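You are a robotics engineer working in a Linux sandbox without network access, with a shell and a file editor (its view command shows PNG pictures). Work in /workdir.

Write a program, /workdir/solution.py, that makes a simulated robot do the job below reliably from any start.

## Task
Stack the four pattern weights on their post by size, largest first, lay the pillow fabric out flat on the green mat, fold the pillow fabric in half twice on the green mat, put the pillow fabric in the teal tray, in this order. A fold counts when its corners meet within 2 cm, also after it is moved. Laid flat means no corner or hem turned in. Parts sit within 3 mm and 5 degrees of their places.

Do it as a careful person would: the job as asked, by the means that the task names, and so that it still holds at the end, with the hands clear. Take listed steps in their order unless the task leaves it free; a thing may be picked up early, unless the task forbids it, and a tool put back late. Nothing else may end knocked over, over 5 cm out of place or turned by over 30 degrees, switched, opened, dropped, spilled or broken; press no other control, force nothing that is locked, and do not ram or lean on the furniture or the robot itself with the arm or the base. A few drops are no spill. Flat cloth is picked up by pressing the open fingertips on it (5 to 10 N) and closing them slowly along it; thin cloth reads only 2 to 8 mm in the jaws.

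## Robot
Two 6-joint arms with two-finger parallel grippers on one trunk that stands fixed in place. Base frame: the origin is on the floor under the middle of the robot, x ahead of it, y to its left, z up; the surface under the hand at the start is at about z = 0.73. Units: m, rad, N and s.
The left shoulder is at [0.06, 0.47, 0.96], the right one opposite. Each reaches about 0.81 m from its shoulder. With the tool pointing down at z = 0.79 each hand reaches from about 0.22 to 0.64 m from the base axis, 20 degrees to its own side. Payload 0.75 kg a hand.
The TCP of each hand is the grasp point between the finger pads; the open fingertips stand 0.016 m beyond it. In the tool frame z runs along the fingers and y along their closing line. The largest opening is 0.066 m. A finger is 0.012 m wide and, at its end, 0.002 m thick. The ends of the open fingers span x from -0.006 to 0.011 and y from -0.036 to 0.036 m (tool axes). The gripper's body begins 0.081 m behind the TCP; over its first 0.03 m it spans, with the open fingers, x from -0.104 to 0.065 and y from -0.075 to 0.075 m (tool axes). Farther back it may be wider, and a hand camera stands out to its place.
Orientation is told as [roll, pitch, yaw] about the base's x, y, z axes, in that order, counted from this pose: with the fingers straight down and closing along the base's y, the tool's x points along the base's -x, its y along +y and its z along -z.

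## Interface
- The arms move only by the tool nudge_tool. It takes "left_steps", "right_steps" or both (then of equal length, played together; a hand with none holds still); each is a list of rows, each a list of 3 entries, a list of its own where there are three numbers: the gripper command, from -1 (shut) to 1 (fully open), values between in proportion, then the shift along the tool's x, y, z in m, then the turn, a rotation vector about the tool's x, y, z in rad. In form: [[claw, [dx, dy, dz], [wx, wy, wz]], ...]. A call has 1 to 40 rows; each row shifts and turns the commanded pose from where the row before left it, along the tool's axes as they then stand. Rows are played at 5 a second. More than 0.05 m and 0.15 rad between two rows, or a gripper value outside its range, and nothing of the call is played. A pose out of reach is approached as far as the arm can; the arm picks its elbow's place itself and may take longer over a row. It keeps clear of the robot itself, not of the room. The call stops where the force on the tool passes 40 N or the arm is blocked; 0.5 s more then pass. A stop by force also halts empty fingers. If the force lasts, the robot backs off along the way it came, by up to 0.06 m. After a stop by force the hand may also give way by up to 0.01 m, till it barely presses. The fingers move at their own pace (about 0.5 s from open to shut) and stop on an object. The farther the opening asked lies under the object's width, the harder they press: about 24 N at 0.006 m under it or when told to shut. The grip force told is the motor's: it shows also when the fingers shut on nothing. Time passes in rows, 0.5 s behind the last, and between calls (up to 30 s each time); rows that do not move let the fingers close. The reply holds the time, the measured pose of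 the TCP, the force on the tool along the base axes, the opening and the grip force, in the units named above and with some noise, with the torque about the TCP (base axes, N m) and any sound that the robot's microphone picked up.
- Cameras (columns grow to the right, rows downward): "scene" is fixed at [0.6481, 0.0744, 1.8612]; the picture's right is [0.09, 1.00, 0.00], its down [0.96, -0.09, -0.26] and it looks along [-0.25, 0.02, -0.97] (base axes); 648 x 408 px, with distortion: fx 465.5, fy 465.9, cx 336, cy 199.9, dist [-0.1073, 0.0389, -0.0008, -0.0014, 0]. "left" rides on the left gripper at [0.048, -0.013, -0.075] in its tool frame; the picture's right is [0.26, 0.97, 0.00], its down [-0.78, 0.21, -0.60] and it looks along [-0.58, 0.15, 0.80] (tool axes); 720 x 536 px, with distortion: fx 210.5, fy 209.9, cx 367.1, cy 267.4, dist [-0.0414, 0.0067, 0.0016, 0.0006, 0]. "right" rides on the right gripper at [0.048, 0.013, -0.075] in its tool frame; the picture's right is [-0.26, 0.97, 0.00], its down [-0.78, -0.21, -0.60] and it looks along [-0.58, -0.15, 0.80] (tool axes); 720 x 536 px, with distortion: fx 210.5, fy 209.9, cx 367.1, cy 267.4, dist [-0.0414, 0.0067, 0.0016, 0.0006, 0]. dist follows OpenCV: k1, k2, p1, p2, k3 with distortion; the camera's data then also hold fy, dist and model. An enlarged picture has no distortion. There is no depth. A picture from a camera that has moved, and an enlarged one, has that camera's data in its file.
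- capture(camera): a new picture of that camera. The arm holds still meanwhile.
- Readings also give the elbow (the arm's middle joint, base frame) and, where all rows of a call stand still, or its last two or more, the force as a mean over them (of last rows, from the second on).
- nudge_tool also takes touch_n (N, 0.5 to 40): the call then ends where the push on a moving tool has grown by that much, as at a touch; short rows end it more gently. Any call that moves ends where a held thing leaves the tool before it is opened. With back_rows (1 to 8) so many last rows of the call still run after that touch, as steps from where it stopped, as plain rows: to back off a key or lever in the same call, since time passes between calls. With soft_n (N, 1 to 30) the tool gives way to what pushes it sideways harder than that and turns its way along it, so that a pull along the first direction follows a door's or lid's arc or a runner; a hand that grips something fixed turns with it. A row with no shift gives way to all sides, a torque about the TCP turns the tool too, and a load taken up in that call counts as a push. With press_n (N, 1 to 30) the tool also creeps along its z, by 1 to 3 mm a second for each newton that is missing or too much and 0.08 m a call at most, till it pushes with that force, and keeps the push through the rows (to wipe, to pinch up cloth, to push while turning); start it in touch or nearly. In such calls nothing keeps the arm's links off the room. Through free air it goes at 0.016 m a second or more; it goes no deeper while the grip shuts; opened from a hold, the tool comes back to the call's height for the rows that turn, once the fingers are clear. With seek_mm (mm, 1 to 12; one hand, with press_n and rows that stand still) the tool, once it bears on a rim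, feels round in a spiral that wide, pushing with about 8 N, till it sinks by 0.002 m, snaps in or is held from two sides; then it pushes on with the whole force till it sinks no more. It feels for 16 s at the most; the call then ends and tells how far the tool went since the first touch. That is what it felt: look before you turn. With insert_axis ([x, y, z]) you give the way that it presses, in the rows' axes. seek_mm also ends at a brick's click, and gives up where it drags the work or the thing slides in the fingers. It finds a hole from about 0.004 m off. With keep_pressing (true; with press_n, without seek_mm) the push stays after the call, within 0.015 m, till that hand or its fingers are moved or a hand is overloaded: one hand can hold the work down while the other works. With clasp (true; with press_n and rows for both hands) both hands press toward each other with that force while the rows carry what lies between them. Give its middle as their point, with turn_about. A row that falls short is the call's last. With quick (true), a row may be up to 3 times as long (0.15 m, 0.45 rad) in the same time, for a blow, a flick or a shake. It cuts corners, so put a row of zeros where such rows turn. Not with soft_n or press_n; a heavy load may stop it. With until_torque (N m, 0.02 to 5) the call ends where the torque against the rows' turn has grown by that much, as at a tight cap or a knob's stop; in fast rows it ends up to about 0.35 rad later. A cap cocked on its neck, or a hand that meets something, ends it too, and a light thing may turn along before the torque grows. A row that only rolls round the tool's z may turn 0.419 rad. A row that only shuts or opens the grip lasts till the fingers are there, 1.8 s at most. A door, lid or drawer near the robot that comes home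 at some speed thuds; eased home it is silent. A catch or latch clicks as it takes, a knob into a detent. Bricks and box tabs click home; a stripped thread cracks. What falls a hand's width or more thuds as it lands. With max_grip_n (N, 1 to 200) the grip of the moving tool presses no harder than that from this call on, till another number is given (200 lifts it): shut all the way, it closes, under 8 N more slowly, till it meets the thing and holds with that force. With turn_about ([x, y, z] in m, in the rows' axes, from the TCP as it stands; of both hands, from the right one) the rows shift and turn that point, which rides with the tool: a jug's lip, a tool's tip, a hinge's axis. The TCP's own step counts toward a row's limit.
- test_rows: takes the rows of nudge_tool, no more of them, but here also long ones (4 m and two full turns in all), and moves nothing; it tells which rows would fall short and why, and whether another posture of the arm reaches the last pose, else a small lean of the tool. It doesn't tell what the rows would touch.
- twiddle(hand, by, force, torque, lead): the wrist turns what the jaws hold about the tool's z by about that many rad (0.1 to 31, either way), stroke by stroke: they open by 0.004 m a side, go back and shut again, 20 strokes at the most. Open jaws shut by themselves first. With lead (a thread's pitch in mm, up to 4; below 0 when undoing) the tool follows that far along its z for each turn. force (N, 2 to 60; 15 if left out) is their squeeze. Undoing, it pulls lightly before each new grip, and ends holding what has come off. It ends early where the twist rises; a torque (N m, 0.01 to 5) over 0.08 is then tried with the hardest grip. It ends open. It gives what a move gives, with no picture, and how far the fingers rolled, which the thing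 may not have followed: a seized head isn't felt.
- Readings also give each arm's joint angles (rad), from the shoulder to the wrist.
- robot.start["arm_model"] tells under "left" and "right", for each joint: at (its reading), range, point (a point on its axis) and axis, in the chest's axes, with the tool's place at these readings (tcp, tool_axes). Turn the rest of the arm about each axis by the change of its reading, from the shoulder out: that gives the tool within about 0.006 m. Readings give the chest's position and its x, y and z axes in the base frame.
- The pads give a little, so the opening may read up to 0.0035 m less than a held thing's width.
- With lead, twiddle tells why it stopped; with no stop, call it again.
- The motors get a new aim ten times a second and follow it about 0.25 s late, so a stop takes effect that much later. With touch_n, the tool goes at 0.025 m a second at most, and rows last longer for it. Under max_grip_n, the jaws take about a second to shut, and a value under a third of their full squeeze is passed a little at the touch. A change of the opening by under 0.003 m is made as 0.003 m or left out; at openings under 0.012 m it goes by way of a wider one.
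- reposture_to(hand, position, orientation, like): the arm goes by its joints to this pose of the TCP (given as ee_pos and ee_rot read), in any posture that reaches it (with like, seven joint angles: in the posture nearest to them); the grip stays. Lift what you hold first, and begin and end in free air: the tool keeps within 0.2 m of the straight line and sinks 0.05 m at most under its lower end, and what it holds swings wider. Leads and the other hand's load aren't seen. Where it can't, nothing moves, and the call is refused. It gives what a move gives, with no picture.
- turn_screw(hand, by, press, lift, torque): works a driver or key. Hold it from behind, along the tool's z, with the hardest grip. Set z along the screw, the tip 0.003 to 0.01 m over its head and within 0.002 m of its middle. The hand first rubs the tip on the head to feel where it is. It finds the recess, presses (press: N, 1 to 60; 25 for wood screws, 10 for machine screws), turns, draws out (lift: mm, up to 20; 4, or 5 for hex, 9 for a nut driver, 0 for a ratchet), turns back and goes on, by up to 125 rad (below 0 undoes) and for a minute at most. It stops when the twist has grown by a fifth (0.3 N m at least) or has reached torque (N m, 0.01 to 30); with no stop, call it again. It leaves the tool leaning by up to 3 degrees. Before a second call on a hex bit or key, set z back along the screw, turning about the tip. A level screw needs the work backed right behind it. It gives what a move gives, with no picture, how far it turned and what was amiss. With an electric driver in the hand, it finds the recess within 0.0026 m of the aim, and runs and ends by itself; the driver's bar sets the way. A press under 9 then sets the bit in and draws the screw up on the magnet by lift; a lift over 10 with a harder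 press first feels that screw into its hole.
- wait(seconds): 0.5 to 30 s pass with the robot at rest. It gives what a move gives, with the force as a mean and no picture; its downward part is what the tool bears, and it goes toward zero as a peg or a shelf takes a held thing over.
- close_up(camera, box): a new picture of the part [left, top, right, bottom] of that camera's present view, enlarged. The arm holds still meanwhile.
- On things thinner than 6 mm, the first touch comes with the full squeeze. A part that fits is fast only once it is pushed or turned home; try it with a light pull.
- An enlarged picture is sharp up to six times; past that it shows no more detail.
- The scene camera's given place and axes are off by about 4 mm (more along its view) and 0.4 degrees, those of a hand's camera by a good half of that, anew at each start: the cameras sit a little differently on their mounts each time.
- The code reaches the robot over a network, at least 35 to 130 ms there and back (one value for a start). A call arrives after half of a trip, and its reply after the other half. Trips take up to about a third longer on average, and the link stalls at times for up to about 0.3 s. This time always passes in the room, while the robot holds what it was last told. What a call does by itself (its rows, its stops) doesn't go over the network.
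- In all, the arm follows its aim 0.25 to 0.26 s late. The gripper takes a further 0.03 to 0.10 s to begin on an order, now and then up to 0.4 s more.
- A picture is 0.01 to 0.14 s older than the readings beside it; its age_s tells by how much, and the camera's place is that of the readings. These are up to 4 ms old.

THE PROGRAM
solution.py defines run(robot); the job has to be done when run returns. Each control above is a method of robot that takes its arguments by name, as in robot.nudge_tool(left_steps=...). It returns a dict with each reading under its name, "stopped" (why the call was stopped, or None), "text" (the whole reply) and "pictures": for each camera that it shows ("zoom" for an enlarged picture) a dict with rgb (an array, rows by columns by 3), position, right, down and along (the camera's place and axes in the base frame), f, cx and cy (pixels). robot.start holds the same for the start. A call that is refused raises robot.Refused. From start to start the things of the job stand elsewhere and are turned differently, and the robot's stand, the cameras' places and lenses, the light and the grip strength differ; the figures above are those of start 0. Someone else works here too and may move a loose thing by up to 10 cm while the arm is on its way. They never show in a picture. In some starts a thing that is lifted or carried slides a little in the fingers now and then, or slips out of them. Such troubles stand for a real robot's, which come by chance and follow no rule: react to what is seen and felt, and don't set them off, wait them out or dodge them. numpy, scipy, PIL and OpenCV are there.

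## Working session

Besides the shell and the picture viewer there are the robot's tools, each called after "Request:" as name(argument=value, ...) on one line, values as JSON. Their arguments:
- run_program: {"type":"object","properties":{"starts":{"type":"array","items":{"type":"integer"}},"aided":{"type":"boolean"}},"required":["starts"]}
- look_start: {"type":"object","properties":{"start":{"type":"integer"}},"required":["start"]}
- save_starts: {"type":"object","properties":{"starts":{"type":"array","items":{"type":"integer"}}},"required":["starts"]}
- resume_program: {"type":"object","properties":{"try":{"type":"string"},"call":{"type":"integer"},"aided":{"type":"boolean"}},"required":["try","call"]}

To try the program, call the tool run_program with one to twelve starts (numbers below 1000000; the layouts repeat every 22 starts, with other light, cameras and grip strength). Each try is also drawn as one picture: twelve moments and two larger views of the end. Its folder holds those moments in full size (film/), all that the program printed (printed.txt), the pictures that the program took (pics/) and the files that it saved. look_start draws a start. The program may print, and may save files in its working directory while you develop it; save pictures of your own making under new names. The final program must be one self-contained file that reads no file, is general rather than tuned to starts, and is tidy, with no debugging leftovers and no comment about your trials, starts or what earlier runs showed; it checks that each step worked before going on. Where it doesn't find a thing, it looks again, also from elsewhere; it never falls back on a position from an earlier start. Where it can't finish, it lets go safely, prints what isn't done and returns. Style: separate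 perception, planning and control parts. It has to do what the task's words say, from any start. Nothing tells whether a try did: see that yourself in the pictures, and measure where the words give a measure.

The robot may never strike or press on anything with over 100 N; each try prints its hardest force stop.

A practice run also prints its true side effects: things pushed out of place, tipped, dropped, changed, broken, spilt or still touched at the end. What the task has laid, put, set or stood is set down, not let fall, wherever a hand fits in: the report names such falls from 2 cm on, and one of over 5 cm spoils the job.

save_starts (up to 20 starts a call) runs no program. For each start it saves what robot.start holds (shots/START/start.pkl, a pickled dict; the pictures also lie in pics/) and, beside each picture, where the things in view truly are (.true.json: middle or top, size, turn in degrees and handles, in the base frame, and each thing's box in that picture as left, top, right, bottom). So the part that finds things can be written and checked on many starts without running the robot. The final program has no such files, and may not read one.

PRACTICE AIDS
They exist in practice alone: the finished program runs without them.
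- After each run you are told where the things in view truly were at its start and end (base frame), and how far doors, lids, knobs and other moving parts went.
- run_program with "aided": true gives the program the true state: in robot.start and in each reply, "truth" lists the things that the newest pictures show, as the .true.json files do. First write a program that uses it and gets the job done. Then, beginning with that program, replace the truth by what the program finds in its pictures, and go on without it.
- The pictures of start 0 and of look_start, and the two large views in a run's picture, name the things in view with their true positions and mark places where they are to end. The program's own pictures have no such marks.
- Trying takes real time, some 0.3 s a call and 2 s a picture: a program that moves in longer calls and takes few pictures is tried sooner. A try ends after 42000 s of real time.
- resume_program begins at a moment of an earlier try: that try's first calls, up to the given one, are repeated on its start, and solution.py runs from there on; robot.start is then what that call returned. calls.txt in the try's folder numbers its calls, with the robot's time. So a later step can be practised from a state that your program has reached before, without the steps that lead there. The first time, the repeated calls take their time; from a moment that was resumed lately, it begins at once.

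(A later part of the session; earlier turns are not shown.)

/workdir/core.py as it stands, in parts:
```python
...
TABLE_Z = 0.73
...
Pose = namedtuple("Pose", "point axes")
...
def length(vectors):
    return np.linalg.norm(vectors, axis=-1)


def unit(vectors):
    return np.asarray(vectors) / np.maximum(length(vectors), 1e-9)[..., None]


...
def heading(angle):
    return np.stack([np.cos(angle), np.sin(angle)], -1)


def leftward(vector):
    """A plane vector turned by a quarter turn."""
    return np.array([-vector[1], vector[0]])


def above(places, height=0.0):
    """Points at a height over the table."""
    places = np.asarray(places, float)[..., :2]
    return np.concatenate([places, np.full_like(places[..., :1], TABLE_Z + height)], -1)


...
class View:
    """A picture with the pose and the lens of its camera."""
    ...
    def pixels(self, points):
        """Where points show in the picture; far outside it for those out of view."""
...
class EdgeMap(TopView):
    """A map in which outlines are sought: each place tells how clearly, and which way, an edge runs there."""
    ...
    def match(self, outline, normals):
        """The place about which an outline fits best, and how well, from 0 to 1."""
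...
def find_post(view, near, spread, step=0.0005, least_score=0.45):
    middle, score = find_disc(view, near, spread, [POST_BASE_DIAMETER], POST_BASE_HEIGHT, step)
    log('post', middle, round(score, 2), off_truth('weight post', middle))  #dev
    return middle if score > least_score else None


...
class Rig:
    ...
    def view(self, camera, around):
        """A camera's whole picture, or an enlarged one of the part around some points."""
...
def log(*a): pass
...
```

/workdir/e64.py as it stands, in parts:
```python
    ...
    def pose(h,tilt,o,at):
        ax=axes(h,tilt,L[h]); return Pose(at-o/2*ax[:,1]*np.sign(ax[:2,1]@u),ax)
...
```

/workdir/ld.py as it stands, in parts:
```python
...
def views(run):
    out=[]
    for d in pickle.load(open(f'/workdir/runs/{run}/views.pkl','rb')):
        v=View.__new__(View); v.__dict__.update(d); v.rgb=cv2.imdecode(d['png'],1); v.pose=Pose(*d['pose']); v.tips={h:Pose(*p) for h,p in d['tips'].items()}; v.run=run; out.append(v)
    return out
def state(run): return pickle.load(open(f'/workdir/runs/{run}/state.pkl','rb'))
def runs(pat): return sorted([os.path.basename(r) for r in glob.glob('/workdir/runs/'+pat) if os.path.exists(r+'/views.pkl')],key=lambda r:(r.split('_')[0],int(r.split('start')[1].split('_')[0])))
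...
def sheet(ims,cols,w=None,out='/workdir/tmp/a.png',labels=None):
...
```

```bash
cd /workdir && for s in 76 73; do echo == $s; grep -E "hole|\] post|NOTE|STOP|lower|grasp|weight 0" runs/152_start$s/log.txt | awk -F'[[ ]' '$2>38 && $2<262' | sed -E 's/^\[([0-9]+) [0-9]+s [0-9]+r\] */\1 /; s/\[0\.[0-9]+, 0\.[0-9, .]+\] 0\.[0-9]+$//; s/(0\.[0-9]{2})[0-9]{8,}/\1/; s/\(.off., //; s/, 0.7[0-9]+\)//; s/post \[[^]]*\]/P/; s/weight 0.0([0-9]+) \[[^]]*\] 0.0/W\1/; s/grasp.*/grasp/; s/lower (\[[^]]*\]).*/L\1/; s/ +/ /g; s/stopped in row.*left the tool.*/LT/' | tr '\n' '|'; echo; done | cut -c1-7000
```

```text
== 76
39 P 0.76 [1.2, -0.1]|40 W58 0.8 [3.6, 0.8]|40 W5 0.88 [3.9, -1.0]|40 W42 0.81 [4.4, -0.7]|40 W34 0.9 [3.7, 0.1]|43 W58 0.78 [3.2, -0.2]|45 grasp|49 hole [0.0007 0.0005] 0.73 [5.6, 0.6], 0.854) |49 P 0.62 [3.7, -1.5]|50 L[-3.7 4.1 -6.2]|51 L[ 4.5 -5.1 0.8]|52 L[-1.6 3.1 -0.3]|53 L[-1.3 1. -3.3]|54 L[-0.7 0.3 -0.5]|55 L[ 0.3 -1. -0.6]|56 L[ 1.1 -1.2 -0.1]|57 L[ 1.4 -1.1 5.3]|58 P 0.52 [2.9, 1.1]|62 P 0.75 [2.9, -0.3]|62 NOTE stack 1.2 0.73|65 W5 0.87 [3.6, -1.8]|67 grasp|71 hole [0.0011 0.0005] 0.69 [3.1, 0.6], 0.855) |71 P 0.7 [3.2, 0.9]|72 L[ 1.8 -4.8 -8.5]|73 L[-3. 3. -8.8]|74 L[2.7 0.2 1.4]|75 L[-0.2 -1.2 -0.9]|76 L[-0.2 0.1 1.6]|77 L[-0.6 -0.3 -1.3]|78 L[-0.2 -0.1 0.3]|79 L[-0. 0.1 0.7]|80 P 0.43 [3.1, 0.2]|84 P 0.76 [2.8, 0.1]|84 NOTE stack 0.8 0.81|87 W42 0.82 [4.0, -1.8]|89 grasp|93 hole [0.0033 0.0016] 0.66 [5.2, 1.3], 0.855) |93 P 0.6 [3.7, 2.0]|94 L[-2.1 -0. -7.3]|95 L[ 2.5 -0.9 0.9]|96 L[-1.7 0.3 -0.4]|97 L[0.2 0.1 1.2]|98 L[-0.2 -1.4 0.5]|99 L[-0.4 -1. -1.5]|100 L[ 0. -0.8 0.3]|101 L[ 0.3 -0.8 1.4]|102 P 0.42 [3.3, 0.2]|106 P 0.76 [2.8, 0.2]|106 NOTE stack 0.6 0.69|109 W34 0.89 [3.2, -0.7]|111 grasp|117 P 0.79 [1.0, 0.1]|118 W34 0.9 [3.6, 0.1]|121 W34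 0.89 [2.9, -0.9]|123 grasp|127 hole [0.0051 0.0009] 0.56 [9.1, 1.2], 0.855) |127 P 0.56 [3.9, -2.6]|128 L[-4.2 5.1 -7.5]|129 L[ 4.5 -4.4 0.4]|130 L[-3.1 1.9 -1. ]|131 L[ 1. -2.3 1.5]|132 L[ 1.4 -0.5 5.3]|132 NOTE back|138 P 0.75 [3.2, 0.1]|138 NOTE stack 6.6 0.43|140 P 0.79 [0.8, 0.3]|141 W34 0.9 [3.3, -0.2]|144 W34 0.89 [2.8, -1.1]|146 grasp|149 STOP LT|151 hole [0.0139 0.0141] 0.15 [225.4, -7.9] |156 P 0.64 [14.8, 3.6]|156 NOTE stack 7.5 0.38|158 P 0.79 [0.9, 0.3]|159 W34 0.9 [4.0, -0.7]|162 W34 0.89 [3.7, -1.6]|164 grasp|168 hole [-0.0002 0.0001] 0.55 [5.1, 0.8], 0.851) |168 P 0.57 [3.8, -2.5]|169 L[-3.4 1.8 -2.1]|170 L[ 2.7 -3.1 2.1]|171 L[0.8 1.8 2.7]|172 L[ 0.5 -0.6 1.4]|173 L[ 2.4 -0.6 8. ]|173 NOTE back|175 STOP LT|181 P 0.75 [3.5, 0.3]|181 NOTE stack 6.4 0.44|183 P 0.79 [0.8, 0.1]|184 W34 0.9 [4.0, -0.4]|187 W34 0.89 [3.4, -1.2]|189 grasp|193 hole [0.0062 0.0012] 0.56 [9.0, 0.8], 0.854) |193 P 0.55 [3.8, -2.2]|194 L[-1. 2.3 -5.6]|195 L[ 1. -3.2 -1.3]|196 L[0.5 0.4 0.9]|197 L[0.2 0.4 0.1]|198 L[0.7 0.7 5.5]|198 NOTE back|204 P 0.76 [3.6, 0.4]|204 NOTE stack 5.9 0.44|206 P 0.79 [1.0, -0.1]|207 W34 0.9 [4.0, -0.1]|210 W34 0.89 [3.4, -0.9]|212 grasp|216 hole [0.006 0.0013] 0.57 [8.9, 0.8], 0.857) |216 P 0.56 [3.8, -1.9]|217 L[-4.4 2.1 -8.4]|218 L[ 3.8 -3.6 0.4]|219 L[-1.4 2.4 -0. ]|220 L[ 1.1 -2.6 0.6]|221 L[ 1.8 -2.7 5.1]|221 NOTE back|227 P 0.75 [3.1, 0.1]|227 NOTE stack 6.0 0.43|227 NOTE FAILED a pattern weight does not go on the post|
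== 73
39 P 0.79 [-0.7, 1.6]|40 W58 0.79 [0.5, 0.6]|40 W5 0.88 [0.3, 0.7]|40 W42 0.81 [-0.4, 0.4]|40 W34 0.9 [0.3, 0.3]|43 W58 0.78 [-1.3, 0.5]|45 grasp|49 hole [0.0011 0.0002] 0.74 [-0.8, 0.3], 0.854) |49 P 0.67 [-1.0, 0.5]|50 L[-1.3 3.6 -6.2]|51 L[ 1.3 -5.4 -1.8]|52 L[-0.1 3.2 0.2]|53 L[ 0.9 -1.8 0.2]|54 L[-0.2 0.4 0.7]|55 L[-0.2 0.4 -0.7]|56 L[ 0.1 -0.8 0.2]|57 L[-0.3 -0.4 0.5]|58 P 0.56 [-0.8, 0.3]|62 P 0.81 [-1.0, 0.5]|62 NOTE stack 0.4 0.76|65 W5 0.88 [-1.4, -0.1]|67 grasp|70 STOP LT|72 hole [-0.0072 0.0163] 0.16 [220.3, 116.5] |77 P 0.81 [-0.8, -0.1]|77 NOTE stack 4.4 0.51|79 P 0.82 [-1.5, 1.2]|80 W5 0.88 [0.0, 0.5]|80 W42 0.8 [0.6, 0.3]|80 W34 0.9 [0.4, 0.3]|83 W5 0.85 [-1.6, -0.6]|85 grasp|89 hole [0.0015 0.0003] 0.71 [-0.0, -0.7], 0.856) |89 P 0.63 [-0.6, 0.4]|90 L[-0.3 -3.4 -5.7]|91 L[-0.5 2.9 -0.7]|92 L[ 1.2 -1.3 1.7]|93 L[-0.2 0.8 -0.1]|94 L[-0.4 -0.2 -0.1]|95 L[-0.6 -0.2 -0.1]|96 L[-0. -0.3 -0.4]|97 L[-0.4 -0.4 0.7]|98 P 0.48 [-0.6, 0.4]|102 P 0.81 [-1.0, 0.4]|102 NOTE stack 0.7 0.82|105 W42 0.81 [-1.8, 0.4]|107 grasp|111 hole [0.0013 0.0003] 0.68 [-0.2, 0.6], 0.855) |111 P 0.64 [-1.5, 1.1]|112 L[-1.6 3.6 -6.2]|113 L[ 1.2 -5. -1.4]|114 L[0.2 3.4 2.2]|115 L[ 0.7 -2.2 -0.4]|116 L[ 0.7 -0.3 0.9]|117 L[ 0.3 -0.6 0.8]|118 L[ 0.3 -0.4 -0.5]|119 L[ 0.2 -0.4 1.1]|120 P 0.45 [-1.2, 0.6]|124 P 0.79 [-2.2, 0.3]|124 NOTE stack 0.6 0.71|127 W34 0.9 [-1.4, -0.6]|129 grasp|133 hole [0.0006 0.0001] 0.61 [-0.4, -0.4], 0.856) |133 P 0.54 [-1.9, 2.8]|134 L[-0.5 -3.8 -3.8]|135 L[-1.3 3.4 0.5]|136 L[ 2.1 -1.7 1.3]|137 L[-0.3 1.1 0.1]|138 L[1. 1.5 5.4]|138 NOTE back|144 P 0.81 [-1.4, 0.5]|144 NOTE stack 7.3 0.44|146 P 0.83 [-1.9, 1.5]|147 W34 0.9 [0.2, 0.9]|150 W34 0.9 [-1.3, 0.0]|152 grasp|156 hole [0.0003 0.0001] 0.61 [-0.8, 0.0], 0.855) |156 P 0.53 [-2.7, 2.8]|157 L[-0.2 -4.4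 -3.7]|158 L[-1. 4.2 -0. ]|159 L[ 1.1 -1.4 2. ]|160 L[ 0.4 2. -0.1]|161 L[1. 2. 6.]|161 NOTE back|167 P 0.81 [-1.3, 0.4]|167 NOTE stack 7.1 0.45|169 P 0.83 [-1.9, 1.4]|170 W34 0.89 [0.1, 0.8]|173 W34 0.89 [-1.4, 0.2]|175 grasp|179 hole [0.0023 0.0006] 0.61 [-0.3, 0.4], 0.856) |179 P 0.55 [-2.6, 3.1]|180 L[-0.7 -3.4 -4.9]|181 L[-0.1 3.3 1.4]|182 L[ 0.5 -2. 0.3]|183 L[-0.1 1.2 0.4]|184 L[0.4 1.1 4.4]|184 NOTE back|190 P 0.81 [-1.0, 0.4]|190 NOTE stack 7.2 0.43|192 P 0.83 [-1.8, 1.4]|193 W34 0.9 [-0.3, 0.3]|196 W34 0.89 [-2.1, -0.8]|198 grasp|202 hole [0.001 0.0003] 0.61 [-0.1, -1.0], 0.855) |202 P 0.53 [-2.4, 2.7]|203 L[-1.8 -3.8 -6.7]|204 L[1.3 4.2 1.4]|205 L[ 1.3 -2.8 0.4]|206 L[-1.3 2. 0. ]|207 L[-0. 1.8 5.3]|207 NOTE back|213 P 0.81 [-1.0, 0.4]|213 NOTE stack 6.2 0.44|215 P 0.83 [-1.8, 1.4]|216 W34 0.89 [-0.1, 0.7]|219 W34 0.9 [-1.9, -0.1]|221 grasp|225 hole [0.0016 0.0005] 0.61 [-0.6, -0.4], 0.854) |225 P 0.54 [-2.6, 2.9]|226 L[-1. -4.3 -7.1]|227 L[0.9 5.3 2.1]|228 L[ 0.1 -2.1 -0.4]|229 L[-0.5 1.2 -0.2]|230 L[1.4 1.5 7.3]|230 NOTE back|236 P 0.81 [-0.8, 0.5]|236 NOTE stack 6.9 0.44|238 P 0.83 [-1.7, 1.4]|239 W34 0.9 [0.1, 0.5]|242 W34 0.89 [-1.6, -0.3]|244 grasp|248 hole [0.0011 0.0004] 0.62 [-0.6, 0.6], 0.853) |248 P 0.53 [-0.7, 0.6]|249 L[ 0.9 -4. -1.7]|250 L[-0.3 5. 2.1]|251 L[ 0.9 -3.2 -0.4]|252 L[ 0.1 1.1 -0.3]|253 L[-0.1 -0.2 -0.8]|254 L[ 0.4 -0.5 1.5]|255 L[-0. -0.6 -0.3]|256 L[-0.5 0.5 0.8]|257 P 0.49 [-1.3, 0.4]|261 P 0.81 [-0.9, 0.4]|261 NOTE stack 0.6 0.84|261 NOTE W ['[-1,0,21]', '[-1,0,35]', '[-1,0,49]', '[-1,1,63]']|
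```

```bash
cd /workdir && sed -n 30,62p src/15_things.py; cat > tmp/post.py <<'E'
import sys; sys.path.insert(0,'/workdir')
from ld import *
import re
def cases(pat='152_*'):
    for r in runs(pat):
        V={v.n:v for v in views(r) if v.hand=='right'}; off=state(r)['keep']['off']
        L=open(f'/workdir/runs/{r}/log.txt').read()
        for m in re.finditer(r'^\[(\d+) [^]]*\] hole .*\n\[\d+ [^]]*\] post ',L,re.M):
            v=V[int(m[1])]; T=v.truth
            if 'weight post' not in T: continue
            c=np.array(T['weight post']['centre'][:2]); n=sum(length(np.array(T[k]['centre'][:2])-c)<0.005 and T[k]['centre'][2]<0.8 for k in T if k.endswith('pattern weight'))
            yield r,v,c+off[:2],n
if __name__=='__main__':
    C=[(r,v,c,n) for r,v,c,n in cases()]
    pickle.dump([(r,v.__dict__|{'png':None,'pose':tuple(v.pose),'tips':None},c,n) for r,v,c,n in C],open('/workdir/tmp/post.pkl','wb'))
    ims=[];lab=[]
    for r,v,c,n in C:
        if r[-2:] in ('73','76') and len(ims)<18 and (n<3 or sum(l.startswith(r[-2:]+' 3') for l in lab)<1):
            p=np.ravel(v.pixels(above(c,0.04))).astype(int); im=cv2.resize(np.pad(v.rgb,((150,150),(150,150),(0,0)))[p[1]+30:p[1]+270,p[0]+30:p[0]+270],None,fx=2,fy=2,interpolation=cv2.INTER_CUBIC)
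            q=(np.ravel(v.pixels(above(c,0.084)))-p+120)*2; cv2.circle(im,tuple(q.astype(int).tolist()),2,(255,0,0),-1); ims.append(im); lab.append(f'{r[-2:]} {n}')
    sheet(ims,4,labels=lab)
E
python3 tmp/post.py
```

```text
def find_disc(view, near, spread, diameters, height, step=0.001):
    """The middle of level, concentric circles near a place, and how well they show."""
    angles = np.tile(np.linspace(0, 2 * np.pi, 720, endpoint=False), len(diameters))
    outline = heading(angles) * np.repeat(diameters, 720)[:, None] / 2
    return EdgeMap(view, near, spread, max(diameters), step, height).match(outline, angles)


def find_rim(view, near, spread, size, height):
    """The rim of a tray or basket near a place, and how well it shows; the pale shelf may hide a part of it."""
    edges = EdgeMap(view, near, spread, length(size), 0.002, height)
    _, saturation, value = hue_saturation_value(edges.rgb)
    edges.ignore(edges.opened((saturation < 0.17) & (value > 0.55), 0.03))
    run = np.linspace(-0.43, 0.43, 100)
    sides = np.concatenate([np.c_[np.full_like(run, side), run] for side in (-0.5, 0.5)])
    outline, normals = np.r_[sides, sides[:, ::-1]] * size, np.repeat([0, np.pi / 2], len(sides))

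    def best_of(yaws):
        return max((edges.match(outline @ turn(yaw * UP)[:2, :2].T, normals + yaw) + (yaw,) for yaw in yaws),
                   key=lambda fit: fit[1])

    middle, score, yaw = best_of(best_of(np.arange(-0.78, 0.78, 0.03))[2] + np.arange(-0.02, 0.021, 0.01))
    return Rectangle(middle, np.array(size), yaw), score


def teal_patch(view):
    """The middle of the largest teal thing on the table."""
    top = TopView(view, (0.5, 0.0), 0.75, 0.003, 0.02)
    hue, saturation, value = hue_saturation_value(top.rgb)
    patches = top.patches(top.closed((hue > 176) & (hue < 215) & (saturation > 0.22) & (value > 0.15), 0.01), 0.004)
    return Rectangle.around(top.outline(max(patches, key=np.sum))).middle if patches else None


def find_weight(view, diameter, near, spread, foot, step=0.0007):
```

View /workdir/tmp/a.png

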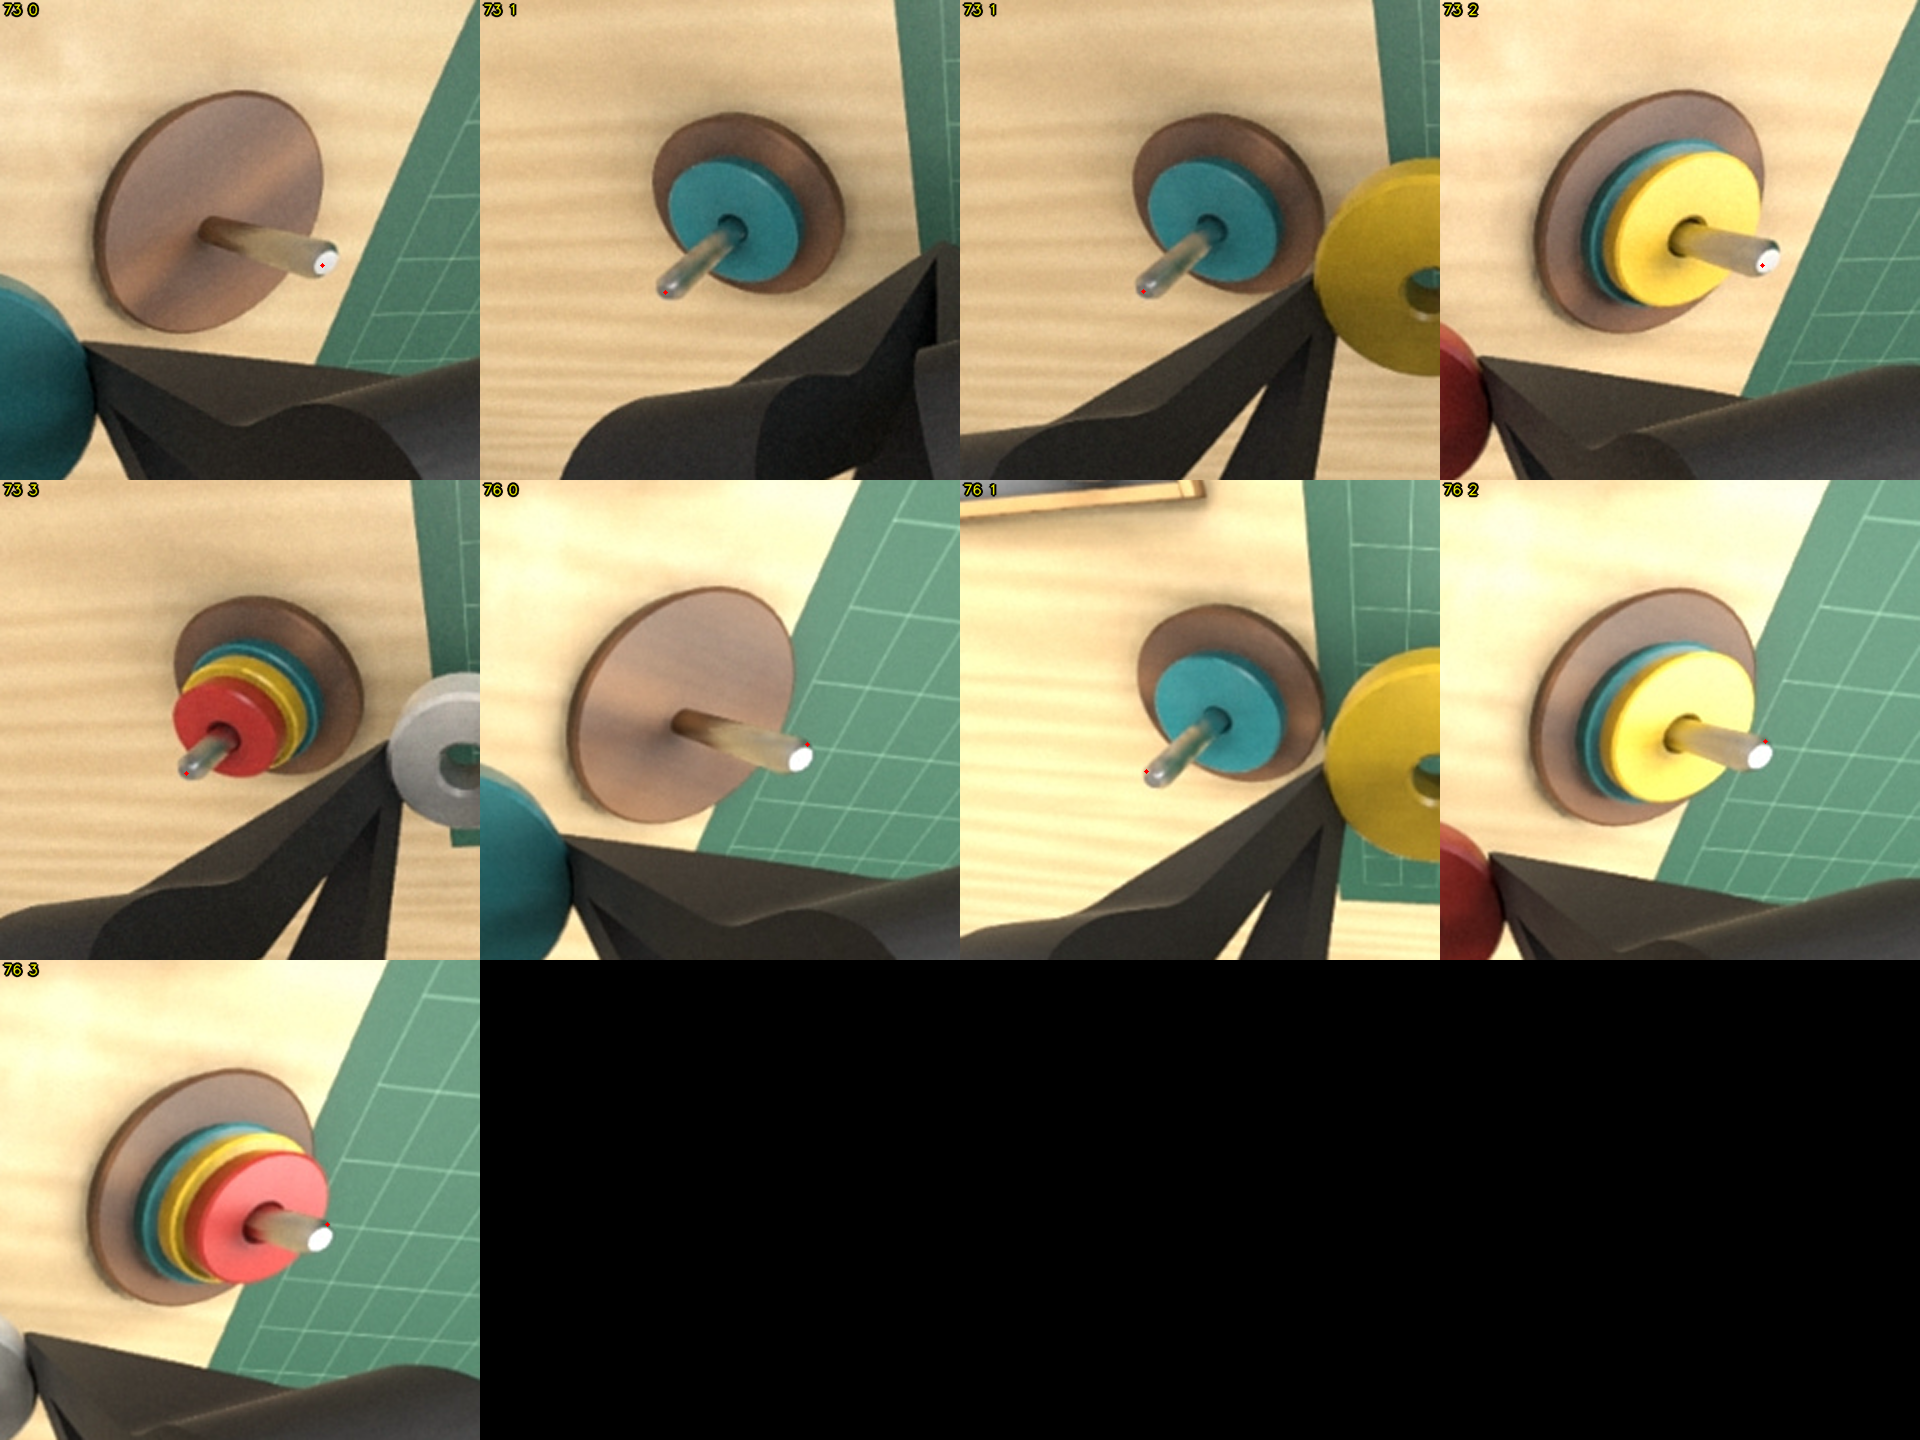

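```bash
cd /workdir && sed -n 62,80p src/15_things.py; cat > tmp/post2.py <<'E'
import sys; sys.path.insert(0,'/workdir')
from ld import *
import core; core.log=core.off_truth=lambda *a:0
from multiprocessing import Pool
C=pickle.load(open('/workdir/tmp/post.pkl','rb'))
def fp(view,near,spread,height,foot,D=0.09,Df=0.09,step=0.0005):
    angles=np.linspace(0,2*np.pi,720,endpoint=False); top=heading(angles)*D/2
    eye=view.pose.point; sc=(eye[2]-TABLE_Z-height)/(eye[2]-TABLE_Z-foot)
    low=(near+heading(angles)*Df/2-eye[:2])*sc+eye[:2]-near
    k=length(low)>D/2+0.001
    return EdgeMap(view,near,spread,D+0.02,step,height).match(np.r_[top,low[k]],np.r_[angles,angles[k]])
def one(c):
    r,d,c,n=c; v=View.__new__(View); v.__dict__.update(d); v.pose=Pose(*d['pose']); out=[find_post(v,c+[.004,.003],0.02,least_score=0.1)]
    for h,f in ((0.012,0.0),(0.011,0.001),(0.010,0.001)): out.append(fp(v,c+[.004,.003],0.02,h,f)[0])
    side=unit(v.pose.point[:2]-c); return r,n,1000*(np.array(out)-c),side
R=Pool(4).map(one,C); ref={}
import re
for r in set(x[0] for x in R):
    L=open(f'/workdir/runs/{r}/log.txt').read(); ref[r]=np.median([[float(a),float(b)] for a,b in re.findall(r"post .*\('off', \[(\S+), (\S+)\].*\n.*NOTE stack",L)],axis=0)
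for n in range(4):
    E=np.array([[[(e-ref[r])@s,(e-ref[r])@leftward(s)] for e in o] for r,m,o,s in R if m==n]); print(n,len(E),'mean',E.mean(0).round(1).tolist(),'sd',E.std(0).round(1).tolist(),'max',length(E).max(0).round(1))
E
python3 tmp/post2.py
```

```text
def find_weight(view, diameter, near, spread, foot, step=0.0007):
    """The middle of a weight that lies at a height over the table, and how well it shows."""
    return find_disc(view, near, spread, [diameter, diameter, WEIGHT_HOLE], foot + WEIGHT_THICKNESS, step)


def find_post(view, near, spread, step=0.0005, least_score=0.45):
    middle, score = find_disc(view, near, spread, [POST_BASE_DIAMETER], POST_BASE_HEIGHT, step)
    log('post', middle, round(score, 2), off_truth('weight post', middle))  #dev
    return middle if score > least_score else None


Obstacle = namedtuple("Obstacle", "outline height")
Vessel = namedtuple("Vessel", "rim_size wall height floor")
VESSELS = {"teal tray": Vessel((0.197, 0.257), 0.003, 0.04, 0.004),
           "basket": Vessel((0.215, 0.195), 0.005, 0.06, 0.005),
           "weight tray": Vessel((0.17, 0.15), 0.01, 0.012, 0.007)}


class Table:
0 13 mean [[0.9, 0.0], [-0.2, 0.0], [-0.4, -0.1], [-0.8, -0.1]] sd [[0.9, 0.6], [0.3, 0.6], [0.3, 0.6], [0.4, 0.6]] max [2.3 1.2 1.2 1.4]
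1 13 mean [[0.4, -0.1], [0.1, -0.3], [-0.2, -0.2], [-0.6, -0.1]] sd [[0.3, 0.4], [0.3, 0.3], [0.3, 0.3], [0.3, 0.4]] max [1.2 0.8 0.8 1.2]
2 12 mean [[0.1, 0.0], [-0.3, 0.1], [-0.5, 0.0], [-0.7, -0.0]] sd [[1.0, 0.6], [0.2, 0.6], [0.2, 0.6], [0.2, 0.6]] max [2.7 1.5 1.4 1.4]
3 22 mean [[1.8, 0.2], [-0.2, 0.1], [-0.3, 0.1], [-0.6, 0.1]] sd [[1.1, 0.6], [0.3, 0.6], [0.3, 0.5], [0.3, 0.5]] max [3.1 1.4 1.4 1.3]
```

```bash
cd /workdir && wc -l src/*.py && cat src/65_weights.py && cat tmp/post2.py
```

```text
   152 src/00_head.py
   211 src/10_view.py
   126 src/15_things.py
   293 src/20_fabric_view.py
   137 src/30_arm.py
    70 src/35_reach.py
    26 src/38_weight_plan.py
   310 src/40_fabric_plan.py
   178 src/50_rig.py
   146 src/55_hands.py
    67 src/60_calib.py
   149 src/65_weights.py
   264 src/75_fabric.py
   233 src/80_fold.py
  2362 total
def survey(rig, table):
    """Find the post, the trays and the basket, or see where they have got to."""
    for _ in range(3):
        view = rig.scene_view()
        table.see_post(view)
        guesses = {name: (vessel.outline.middle, 0.12) for name, vessel in table.vessels.items()}
        if len(guesses) < len(VESSELS):
            fabric = fabric_extent(view)
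            guesses = {"teal tray": (teal_patch(view), 0.08), "basket": (fabric and fabric.middle, 0.08),
                       "weight tray": (table.post, 0.35)}
        for name, (near, spread) in guesses.items():
            if near is not None:
                table.see_vessel(view, name, near, spread)
        if table.post is not None and len(table.vessels) == len(VESSELS):
            return
    raise StepFailed("the post, the trays and the basket are not all to be seen")


def seek_weight(rig, table, diameter):
    """Find a weight with the scene camera: first in its tray, then in ever wider rings around it."""
    park(rig, ["right"])
    survey(rig, table)
    tray = table.vessels["weight tray"].outline
    for near in [tray.middle] + [tray.middle + radius * heading(angle) for radius in (0.2, 0.4)
                                 for angle in np.arange(-1.6, 1.7, 0.16 / radius)]:
        view = rig.scene_view(above(Rectangle(near, np.full(2, 0.3), 0.0).corners))
        if diameter in [size for size in WEIGHT_DIAMETERS if size <= diameter and table.see_weight(view, size, near, 0.14)]:
            return
    raise StepFailed("a pattern weight is not to be seen")


def take_weight(rig, table, diameter):
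    """Grip a weight after a close look at it; tells the pose of the grip, or None if there was none."""
    arm, opening = rig.arms["right"], min(diameter + 0.014, FULL_OPENING)
    for _ in range(3):
        expected, pose = table.weights[diameter], plan_weight_grasp(arm, table, diameter, opening)
        travel(rig, {"right": pose}, opening)
        rig.move({"right": raised(pose, 0.075)}, rest=1)
        view = rig.hand_view("right")
        if not table.see_weight(view, diameter, expected, 0.12):
            return None
        if length(table.weights[diameter] - expected) < 0.012:
            break
    pose = plan_weight_grasp(arm, table, diameter, opening)
    rig.steer("right", raised(pose, 0.02), 0.15)
    where(rig, 'right')  #dev
    rig.steer("right", pose)
    where(rig, 'right'); log('grasp', pose.point)  #dev
    rig.set_jaws({"right": 0.0})
    where(rig, 'right')  #dev
    rig.move({"right": raised(pose, 0.02)}, speed=0.05)
    if abs(rig.opening("right") - diameter + 0.001) > 0.004:
        let_go(rig, ["right"], opening)
        return None
    return pose


def sight_post(rig, table, diameter):
    """From beside the post, see where it stands and how the weight sits in the hand.

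    Tells the way from the weight's hole to the fingertips; None if either is not to be seen."""
    arm = rig.arms["right"]
    for _ in range(3):
        aside = leftward(arm.outward(table.post))
        aside *= np.copysign(0.105, (rig.goal("right").point[:2] - table.post) @ aside)
        travel(rig, {"right": Pose(above(table.post + aside), plan_threading(arm, table.post))}, rest=1)
        view, tip = rig.hand_view("right"), rig.tip("right").point
        hole, score = max((find_weight(view, diameter, tip, 0.02, tip[2] - TABLE_Z - under, 0.0003)
                           for under in WEIGHT_UNDER_TIPS + np.arange(-0.002, 0.0071, 0.001)), key=lambda fit: fit[1])
        log('hole', hole - tip[:2], score, off_truth(diameter, hole), [round(find_weight(view, diameter, tip, 0.02, tip[2] - TABLE_Z - u, 0.0003)[1], 2) for u in np.arange(0.001, 0.009, 0.001)], tip[2])  #dev
        if not rig.holds("right") or score < 0.4:
            return None
        expected, seen = table.post, find_post(view, table.post, 0.13)
        if seen is None:
            park(rig, ["right"])
            survey(rig, table)
            continue
        table.post = seen
        if length(seen - expected) < 0.012:
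            return tip[:2] - hole
    return None


def thread_weight(rig, table, diameter, seat):
    """Slide the held weight down the post to its seat; False if it does not go on."""
    offset = sight_post(rig, table, diameter)
    if offset is None:
        return False
    pose = Pose(above(table.post + offset, WEIGHT_UNDER_TIPS), rig.goal("right").axes)

    def lower_to(height, speed=0.05):
        """Tells how far the hand stays above that height."""
        rig.steer("right", raised(pose, height), speed)
        log('lower', (1000 * (rig.tip('right').point - raised(pose, height).point)).round(1), rig.reading['right_wrist_force'])  #dev
        return rig.tip("right").point[2] - raised(pose, height).point[2]

    lower_to(POST_HEIGHT + 0.022, 0.15)
    for gap in (0.013, 0.007, 0.003):
        lower_to(POST_HEIGHT + gap)
    # A weight that has slid down in the fingers is seated early.
    for height, allowance in zip(np.linspace(POST_HEIGHT - 0.006, seat + 0.001, 4), (0.0035, 0.0035, 0.0035, 0.009)):
        if lower_to(height) > allowance or not rig.holds("right"):
            return False
    seen = find_post(rig.hand_view("right"), table.post, 0.02, least_score=0.2)
    return seen is not None and length(seen - table.post) < 0.008


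def is_stacked(rig, table, diameter, seat):
    """Look down on the post for a weight at its seat."""
    travel(rig, {"right": Pose(above(table.post), plan_threading(rig.arms["right"], table.post))}, FULL_OPENING, rest=1)
    view = rig.hand_view("right")
    post = find_post(view, table.post, 0.13)
    if post is None:
        return False
    table.post = post
    middle, score = find_disc(view, post, 0.01, [diameter], seat + WEIGHT_THICKNESS, 0.0005)
    log('NOTE', f'stack {1000 * length(middle - post):.1f} {score:.2f}')  #dev
    return score > 0.5 and length(middle - post) < 0.003


def stack_weight(rig, table, diameter, seat):
    opening = min(diameter + 0.012, FULL_OPENING)
    for attempt in range(6):
        if attempt or diameter not in table.weights:
            seek_weight(rig, table, diameter)
        grasp = take_weight(rig, table, diameter)
        if grasp is None:
            continue
        seated = False
        try:
            seated = thread_weight(rig, table, diameter, seat)
        finally:
            if not seated and rig.holds("right"):
                log('NOTE back')  #dev
                travel(rig, {"right": grasp})
                rig.move({"right": raised(grasp, 0.002)}, speed=0.1)
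            let_go(rig, ["right"], opening)
        if is_stacked(rig, table, diameter, seat):
            return
    raise StepFailed("a pattern weight does not go on the post")


def stack_weights(rig, table):
    park(rig)
    survey(rig, table)
    for level, diameter in enumerate(WEIGHT_DIAMETERS):
        stack_weight(rig, table, diameter, POST_BASE_HEIGHT + level * WEIGHT_THICKNESS)


import sys; sys.path.insert(0,'/workdir')
from ld import *
import core; core.log=core.off_truth=lambda *a:0
from multiprocessing import Pool
C=pickle.load(open('/workdir/tmp/post.pkl','rb'))
def fp(view,near,spread,height,foot,D=0.09,Df=0.09,step=0.0005):
    angles=np.linspace(0,2*np.pi,720,endpoint=False); top=heading(angles)*D/2
    eye=view.pose.point; sc=(eye[2]-TABLE_Z-height)/(eye[2]-TABLE_Z-foot)
    low=(near+heading(angles)*Df/2-eye[:2])*sc+eye[:2]-near
    k=length(low)>D/2+0.001
    return EdgeMap(view,near,spread,D+0.02,step,height).match(np.r_[top,low[k]],np.r_[angles,angles[k]])
def one(c):
    r,d,c,n=c; v=View.__new__(View); v.__dict__.update(d); v.pose=Pose(*d['pose']); out=[find_post(v,c+[.004,.003],0.02,least_score=0.1)]
    for h,f in ((0.012,0.0),(0.011,0.001),(0.010,0.001)): out.append(fp(v,c+[.004,.003],0.02,h,f)[0])
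    side=unit(v.pose.point[:2]-c); return r,n,1000*(np.array(out)-c),side
R=Pool(4).map(one,C); ref={}
import re
for r in set(x[0] for x in R):
    L=open(f'/workdir/runs/{r}/log.txt').read(); ref[r]=np.median([[float(a),float(b)] for a,b in re.findall(r"post .*\('off', \[(\S+), (\S+)\].*\n.*NOTE stack",L)],axis=0)
for n in range(4):
    E=np.array([[[(e-ref[r])@s,(e-ref[r])@leftward(s)] for e in o] for r,m,o,s in R if m==n]); print(n,len(E),'mean',E.mean(0).round(1).tolist(),'sd',E.std(0).round(1).tolist(),'max',length(E).max(0).round(1))
```

```bash
cd /workdir && cat src/15_things.py && cat src/38_weight_plan.py
```

```text
class EdgeMap(TopView):
    """A map in which outlines are sought: each place tells how clearly, and which way, an edge runs there."""

    def __init__(self, view, middle, spread, size, step, height):
        super().__init__(view, middle, spread + size / 2 + 4 * step, step, height)
        light = np.log(cv2.GaussianBlur(np.float32(self.rgb), (0, 0), 1.2) + 25)
        along_x, along_y = np.gradient(light, axis=(0, 1))
        doubled = ((along_x + 1j * along_y) ** 2).sum(-1)
        self.edges = doubled / (np.abs(doubled) + 0.04 * np.sqrt(np.abs(doubled)) + 1e-4)
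        self.ignore(self.rgb.max(-1) == 0)
        self.sought = length(self.places - np.asarray(middle)[:2]) <= spread

    def ignore(self, mask):
        self.edges[ndimage.binary_dilation(mask, iterations=4)] = 0

    def match(self, outline, normals):
        """The place about which an outline fits best, and how well, from 0 to 1."""
        cells = np.round(outline / self.step).astype(int)
        half = np.abs(cells).max()
        stencil = np.zeros((2 * half + 1, 2 * half + 1), complex)
        np.add.at(stencil, tuple((cells + half).T), np.exp(2j * normals) / len(normals))
        scores = sum(cv2.filter2D(np.float32(part(self.edges)), -1, np.float32(part(stencil)))
                     for part in (np.real, np.imag))
        best = np.unravel_index(np.argmax(scores * self.sought), scores.shape)
        around = tuple(slice(max(index - 2, 0), index + 3) for index in best)
        weights = np.maximum(scores[around] - 0.9 * scores[best], 1e-9)
        return np.average(self.places[around].reshape(-1, 2), axis=0, weights=weights.ravel()), float(scores[best])


def find_disc(view, near, spread, diameters, height, step=0.001):
    """The middle of level, concentric circles near a place, and how well they show."""
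    angles = np.tile(np.linspace(0, 2 * np.pi, 720, endpoint=False), len(diameters))
    outline = heading(angles) * np.repeat(diameters, 720)[:, None] / 2
    return EdgeMap(view, near, spread, max(diameters), step, height).match(outline, angles)


def find_rim(view, near, spread, size, height):
    """The rim of a tray or basket near a place, and how well it shows; the pale shelf may hide a part of it."""
    edges = EdgeMap(view, near, spread, length(size), 0.002, height)
    _, saturation, value = hue_saturation_value(edges.rgb)
    edges.ignore(edges.opened((saturation < 0.17) & (value > 0.55), 0.03))
    run = np.linspace(-0.43, 0.43, 100)
    sides = np.concatenate([np.c_[np.full_like(run, side), run] for side in (-0.5, 0.5)])
    outline, normals = np.r_[sides, sides[:, ::-1]] * size, np.repeat([0, np.pi / 2], len(sides))

    def best_of(yaws):
        return max((edges.match(outline @ turn(yaw * UP)[:2, :2].T, normals + yaw) + (yaw,) for yaw in yaws),
                   key=lambda fit: fit[1])

    middle, score, yaw = best_of(best_of(np.arange(-0.78, 0.78, 0.03))[2] + np.arange(-0.02, 0.021, 0.01))
    return Rectangle(middle, np.array(size), yaw), score


def teal_patch(view):
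    """The middle of the largest teal thing on the table."""
    top = TopView(view, (0.5, 0.0), 0.75, 0.003, 0.02)
    hue, saturation, value = hue_saturation_value(top.rgb)
    patches = top.patches(top.closed((hue > 176) & (hue < 215) & (saturation > 0.22) & (value > 0.15), 0.01), 0.004)
    return Rectangle.around(top.outline(max(patches, key=np.sum))).middle if patches else None


def find_weight(view, diameter, near, spread, foot, step=0.0007):
    """The middle of a weight that lies at a height over the table, and how well it shows."""
    return find_disc(view, near, spread, [diameter, diameter, WEIGHT_HOLE], foot + WEIGHT_THICKNESS, step)


def find_post(view, near, spread, step=0.0005, least_score=0.45):
    middle, score = find_disc(view, near, spread, [POST_BASE_DIAMETER], POST_BASE_HEIGHT, step)
    log('post', middle, round(score, 2), off_truth('weight post', middle))  #dev
    return middle if score > least_score else None


Obstacle = namedtuple("Obstacle", "outline height")
Vessel = namedtuple("Vessel", "rim_size wall height floor")
VESSELS = {"teal tray": Vessel((0.197, 0.257), 0.003, 0.04, 0.004),
           "basket": Vessel((0.215, 0.195), 0.005, 0.06, 0.005),
           "weight tray": Vessel((0.17, 0.15), 0.01, 0.012, 0.007)}


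class Table:
    """Where things were last seen."""

    def __init__(self, mat):
        self.mat = mat
        self.post = None
        self.weights = {}
        self.vessels = {}

    @property
    def obstacles(self):
        post = [Obstacle(Rectangle(self.post, np.full(2, width), 0.0), height)
                for width, height in ((0.95 * POST_BASE_DIAMETER, POST_BASE_HEIGHT), (0.05, POST_HEIGHT))]
        return list(self.vessels.values()) + post

    def vessel_at(self, place):
        return next((name for name, vessel in self.vessels.items() if vessel.outline.depth(place) > 0), None)

    def floor_at(self, place):
        name = self.vessel_at(place)
        return VESSELS[name].floor if name else 0.0

    def see_post(self, view):
        near, spread = (self.mat.middle, 0.55) if self.post is None else (self.post, 0.2)
        seen = find_post(view, near, spread, 0.002)
        self.post = self.post if seen is None else seen

    def see_vessel(self, view, name, near, spread=0.12):
        kind = VESSELS[name]
        rim, score = find_rim(view, near, spread, kind.rim_size, kind.height)
        log(name, rim.middle, round(score, 2), off_truth(name, rim.middle))  #dev
        if score > (0.45 if name in self.vessels else 0.33):
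            self.vessels[name] = Obstacle(rim.grown(kind.wall / 2), kind.height)

    def see_weight(self, view, diameter, near, spread, step=0.0007):
        """Look for a loose weight: in its tray, on the table, or else fallen onto another one."""
        for beneath in (0.0, WEIGHT_THICKNESS):
            middle, score = find_weight(view, diameter, near, spread, self.floor_at(near) + beneath, step)
            foot = self.floor_at(middle) + beneath
            middle, score = find_weight(view, diameter, middle, 0.015, foot, step)
            log('weight', diameter, middle, beneath, round(score, 2), off_truth(diameter, middle))  #dev
            if score > 0.66:
                self.weights[diameter] = above(middle, foot)
                return True
        return False


def plan_threading(arm, post):
    """The hand's axes for sliding a weight down the post."""
    pose, cost = hand_pose(arm, above(post + 0.015 * arm.outward(post), POST_BASE_HEIGHT), level=True)
    if cost > 10:
        raise StepFailed("the post is out of reach")
    return pose.axes


def plan_weight_grasp(arm, table, diameter, opening):
    """The pose that takes a weight, leaning as it will at the post, with the fingers clear of its neighbours."""
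    place = table.weights[diameter]
    point = place + WEIGHT_UNDER_TIPS * UP
    at_post = plan_threading(arm, table.post)
    fingers = np.array([(x, side * (opening / 2 + 0.006), 0) for x in (-0.009, 0, 0.009) for side in (-1, 1)])
    inside = table.vessels.get(table.vessel_at(place))

    def cost(twist):
        axes = turn(twist * UP) @ at_post
        gaps = [length((point + fingers @ axes.T)[:, :2] - middle[:2]).min() - other / 2
                for other, middle in table.weights.items() if other < diameter]
        gaps.append(clearance(table.obstacles, point + hand_shape(opening) @ axes.T, inside).min())
        return 0.001 * abs(twist) - min(0.008, *gaps) + max(arm.overreach(point, axes), 0)

    return Pose(point, turn(min(np.arange(-1.7, 1.7, 0.1), key=cost) * UP) @ at_post)
```

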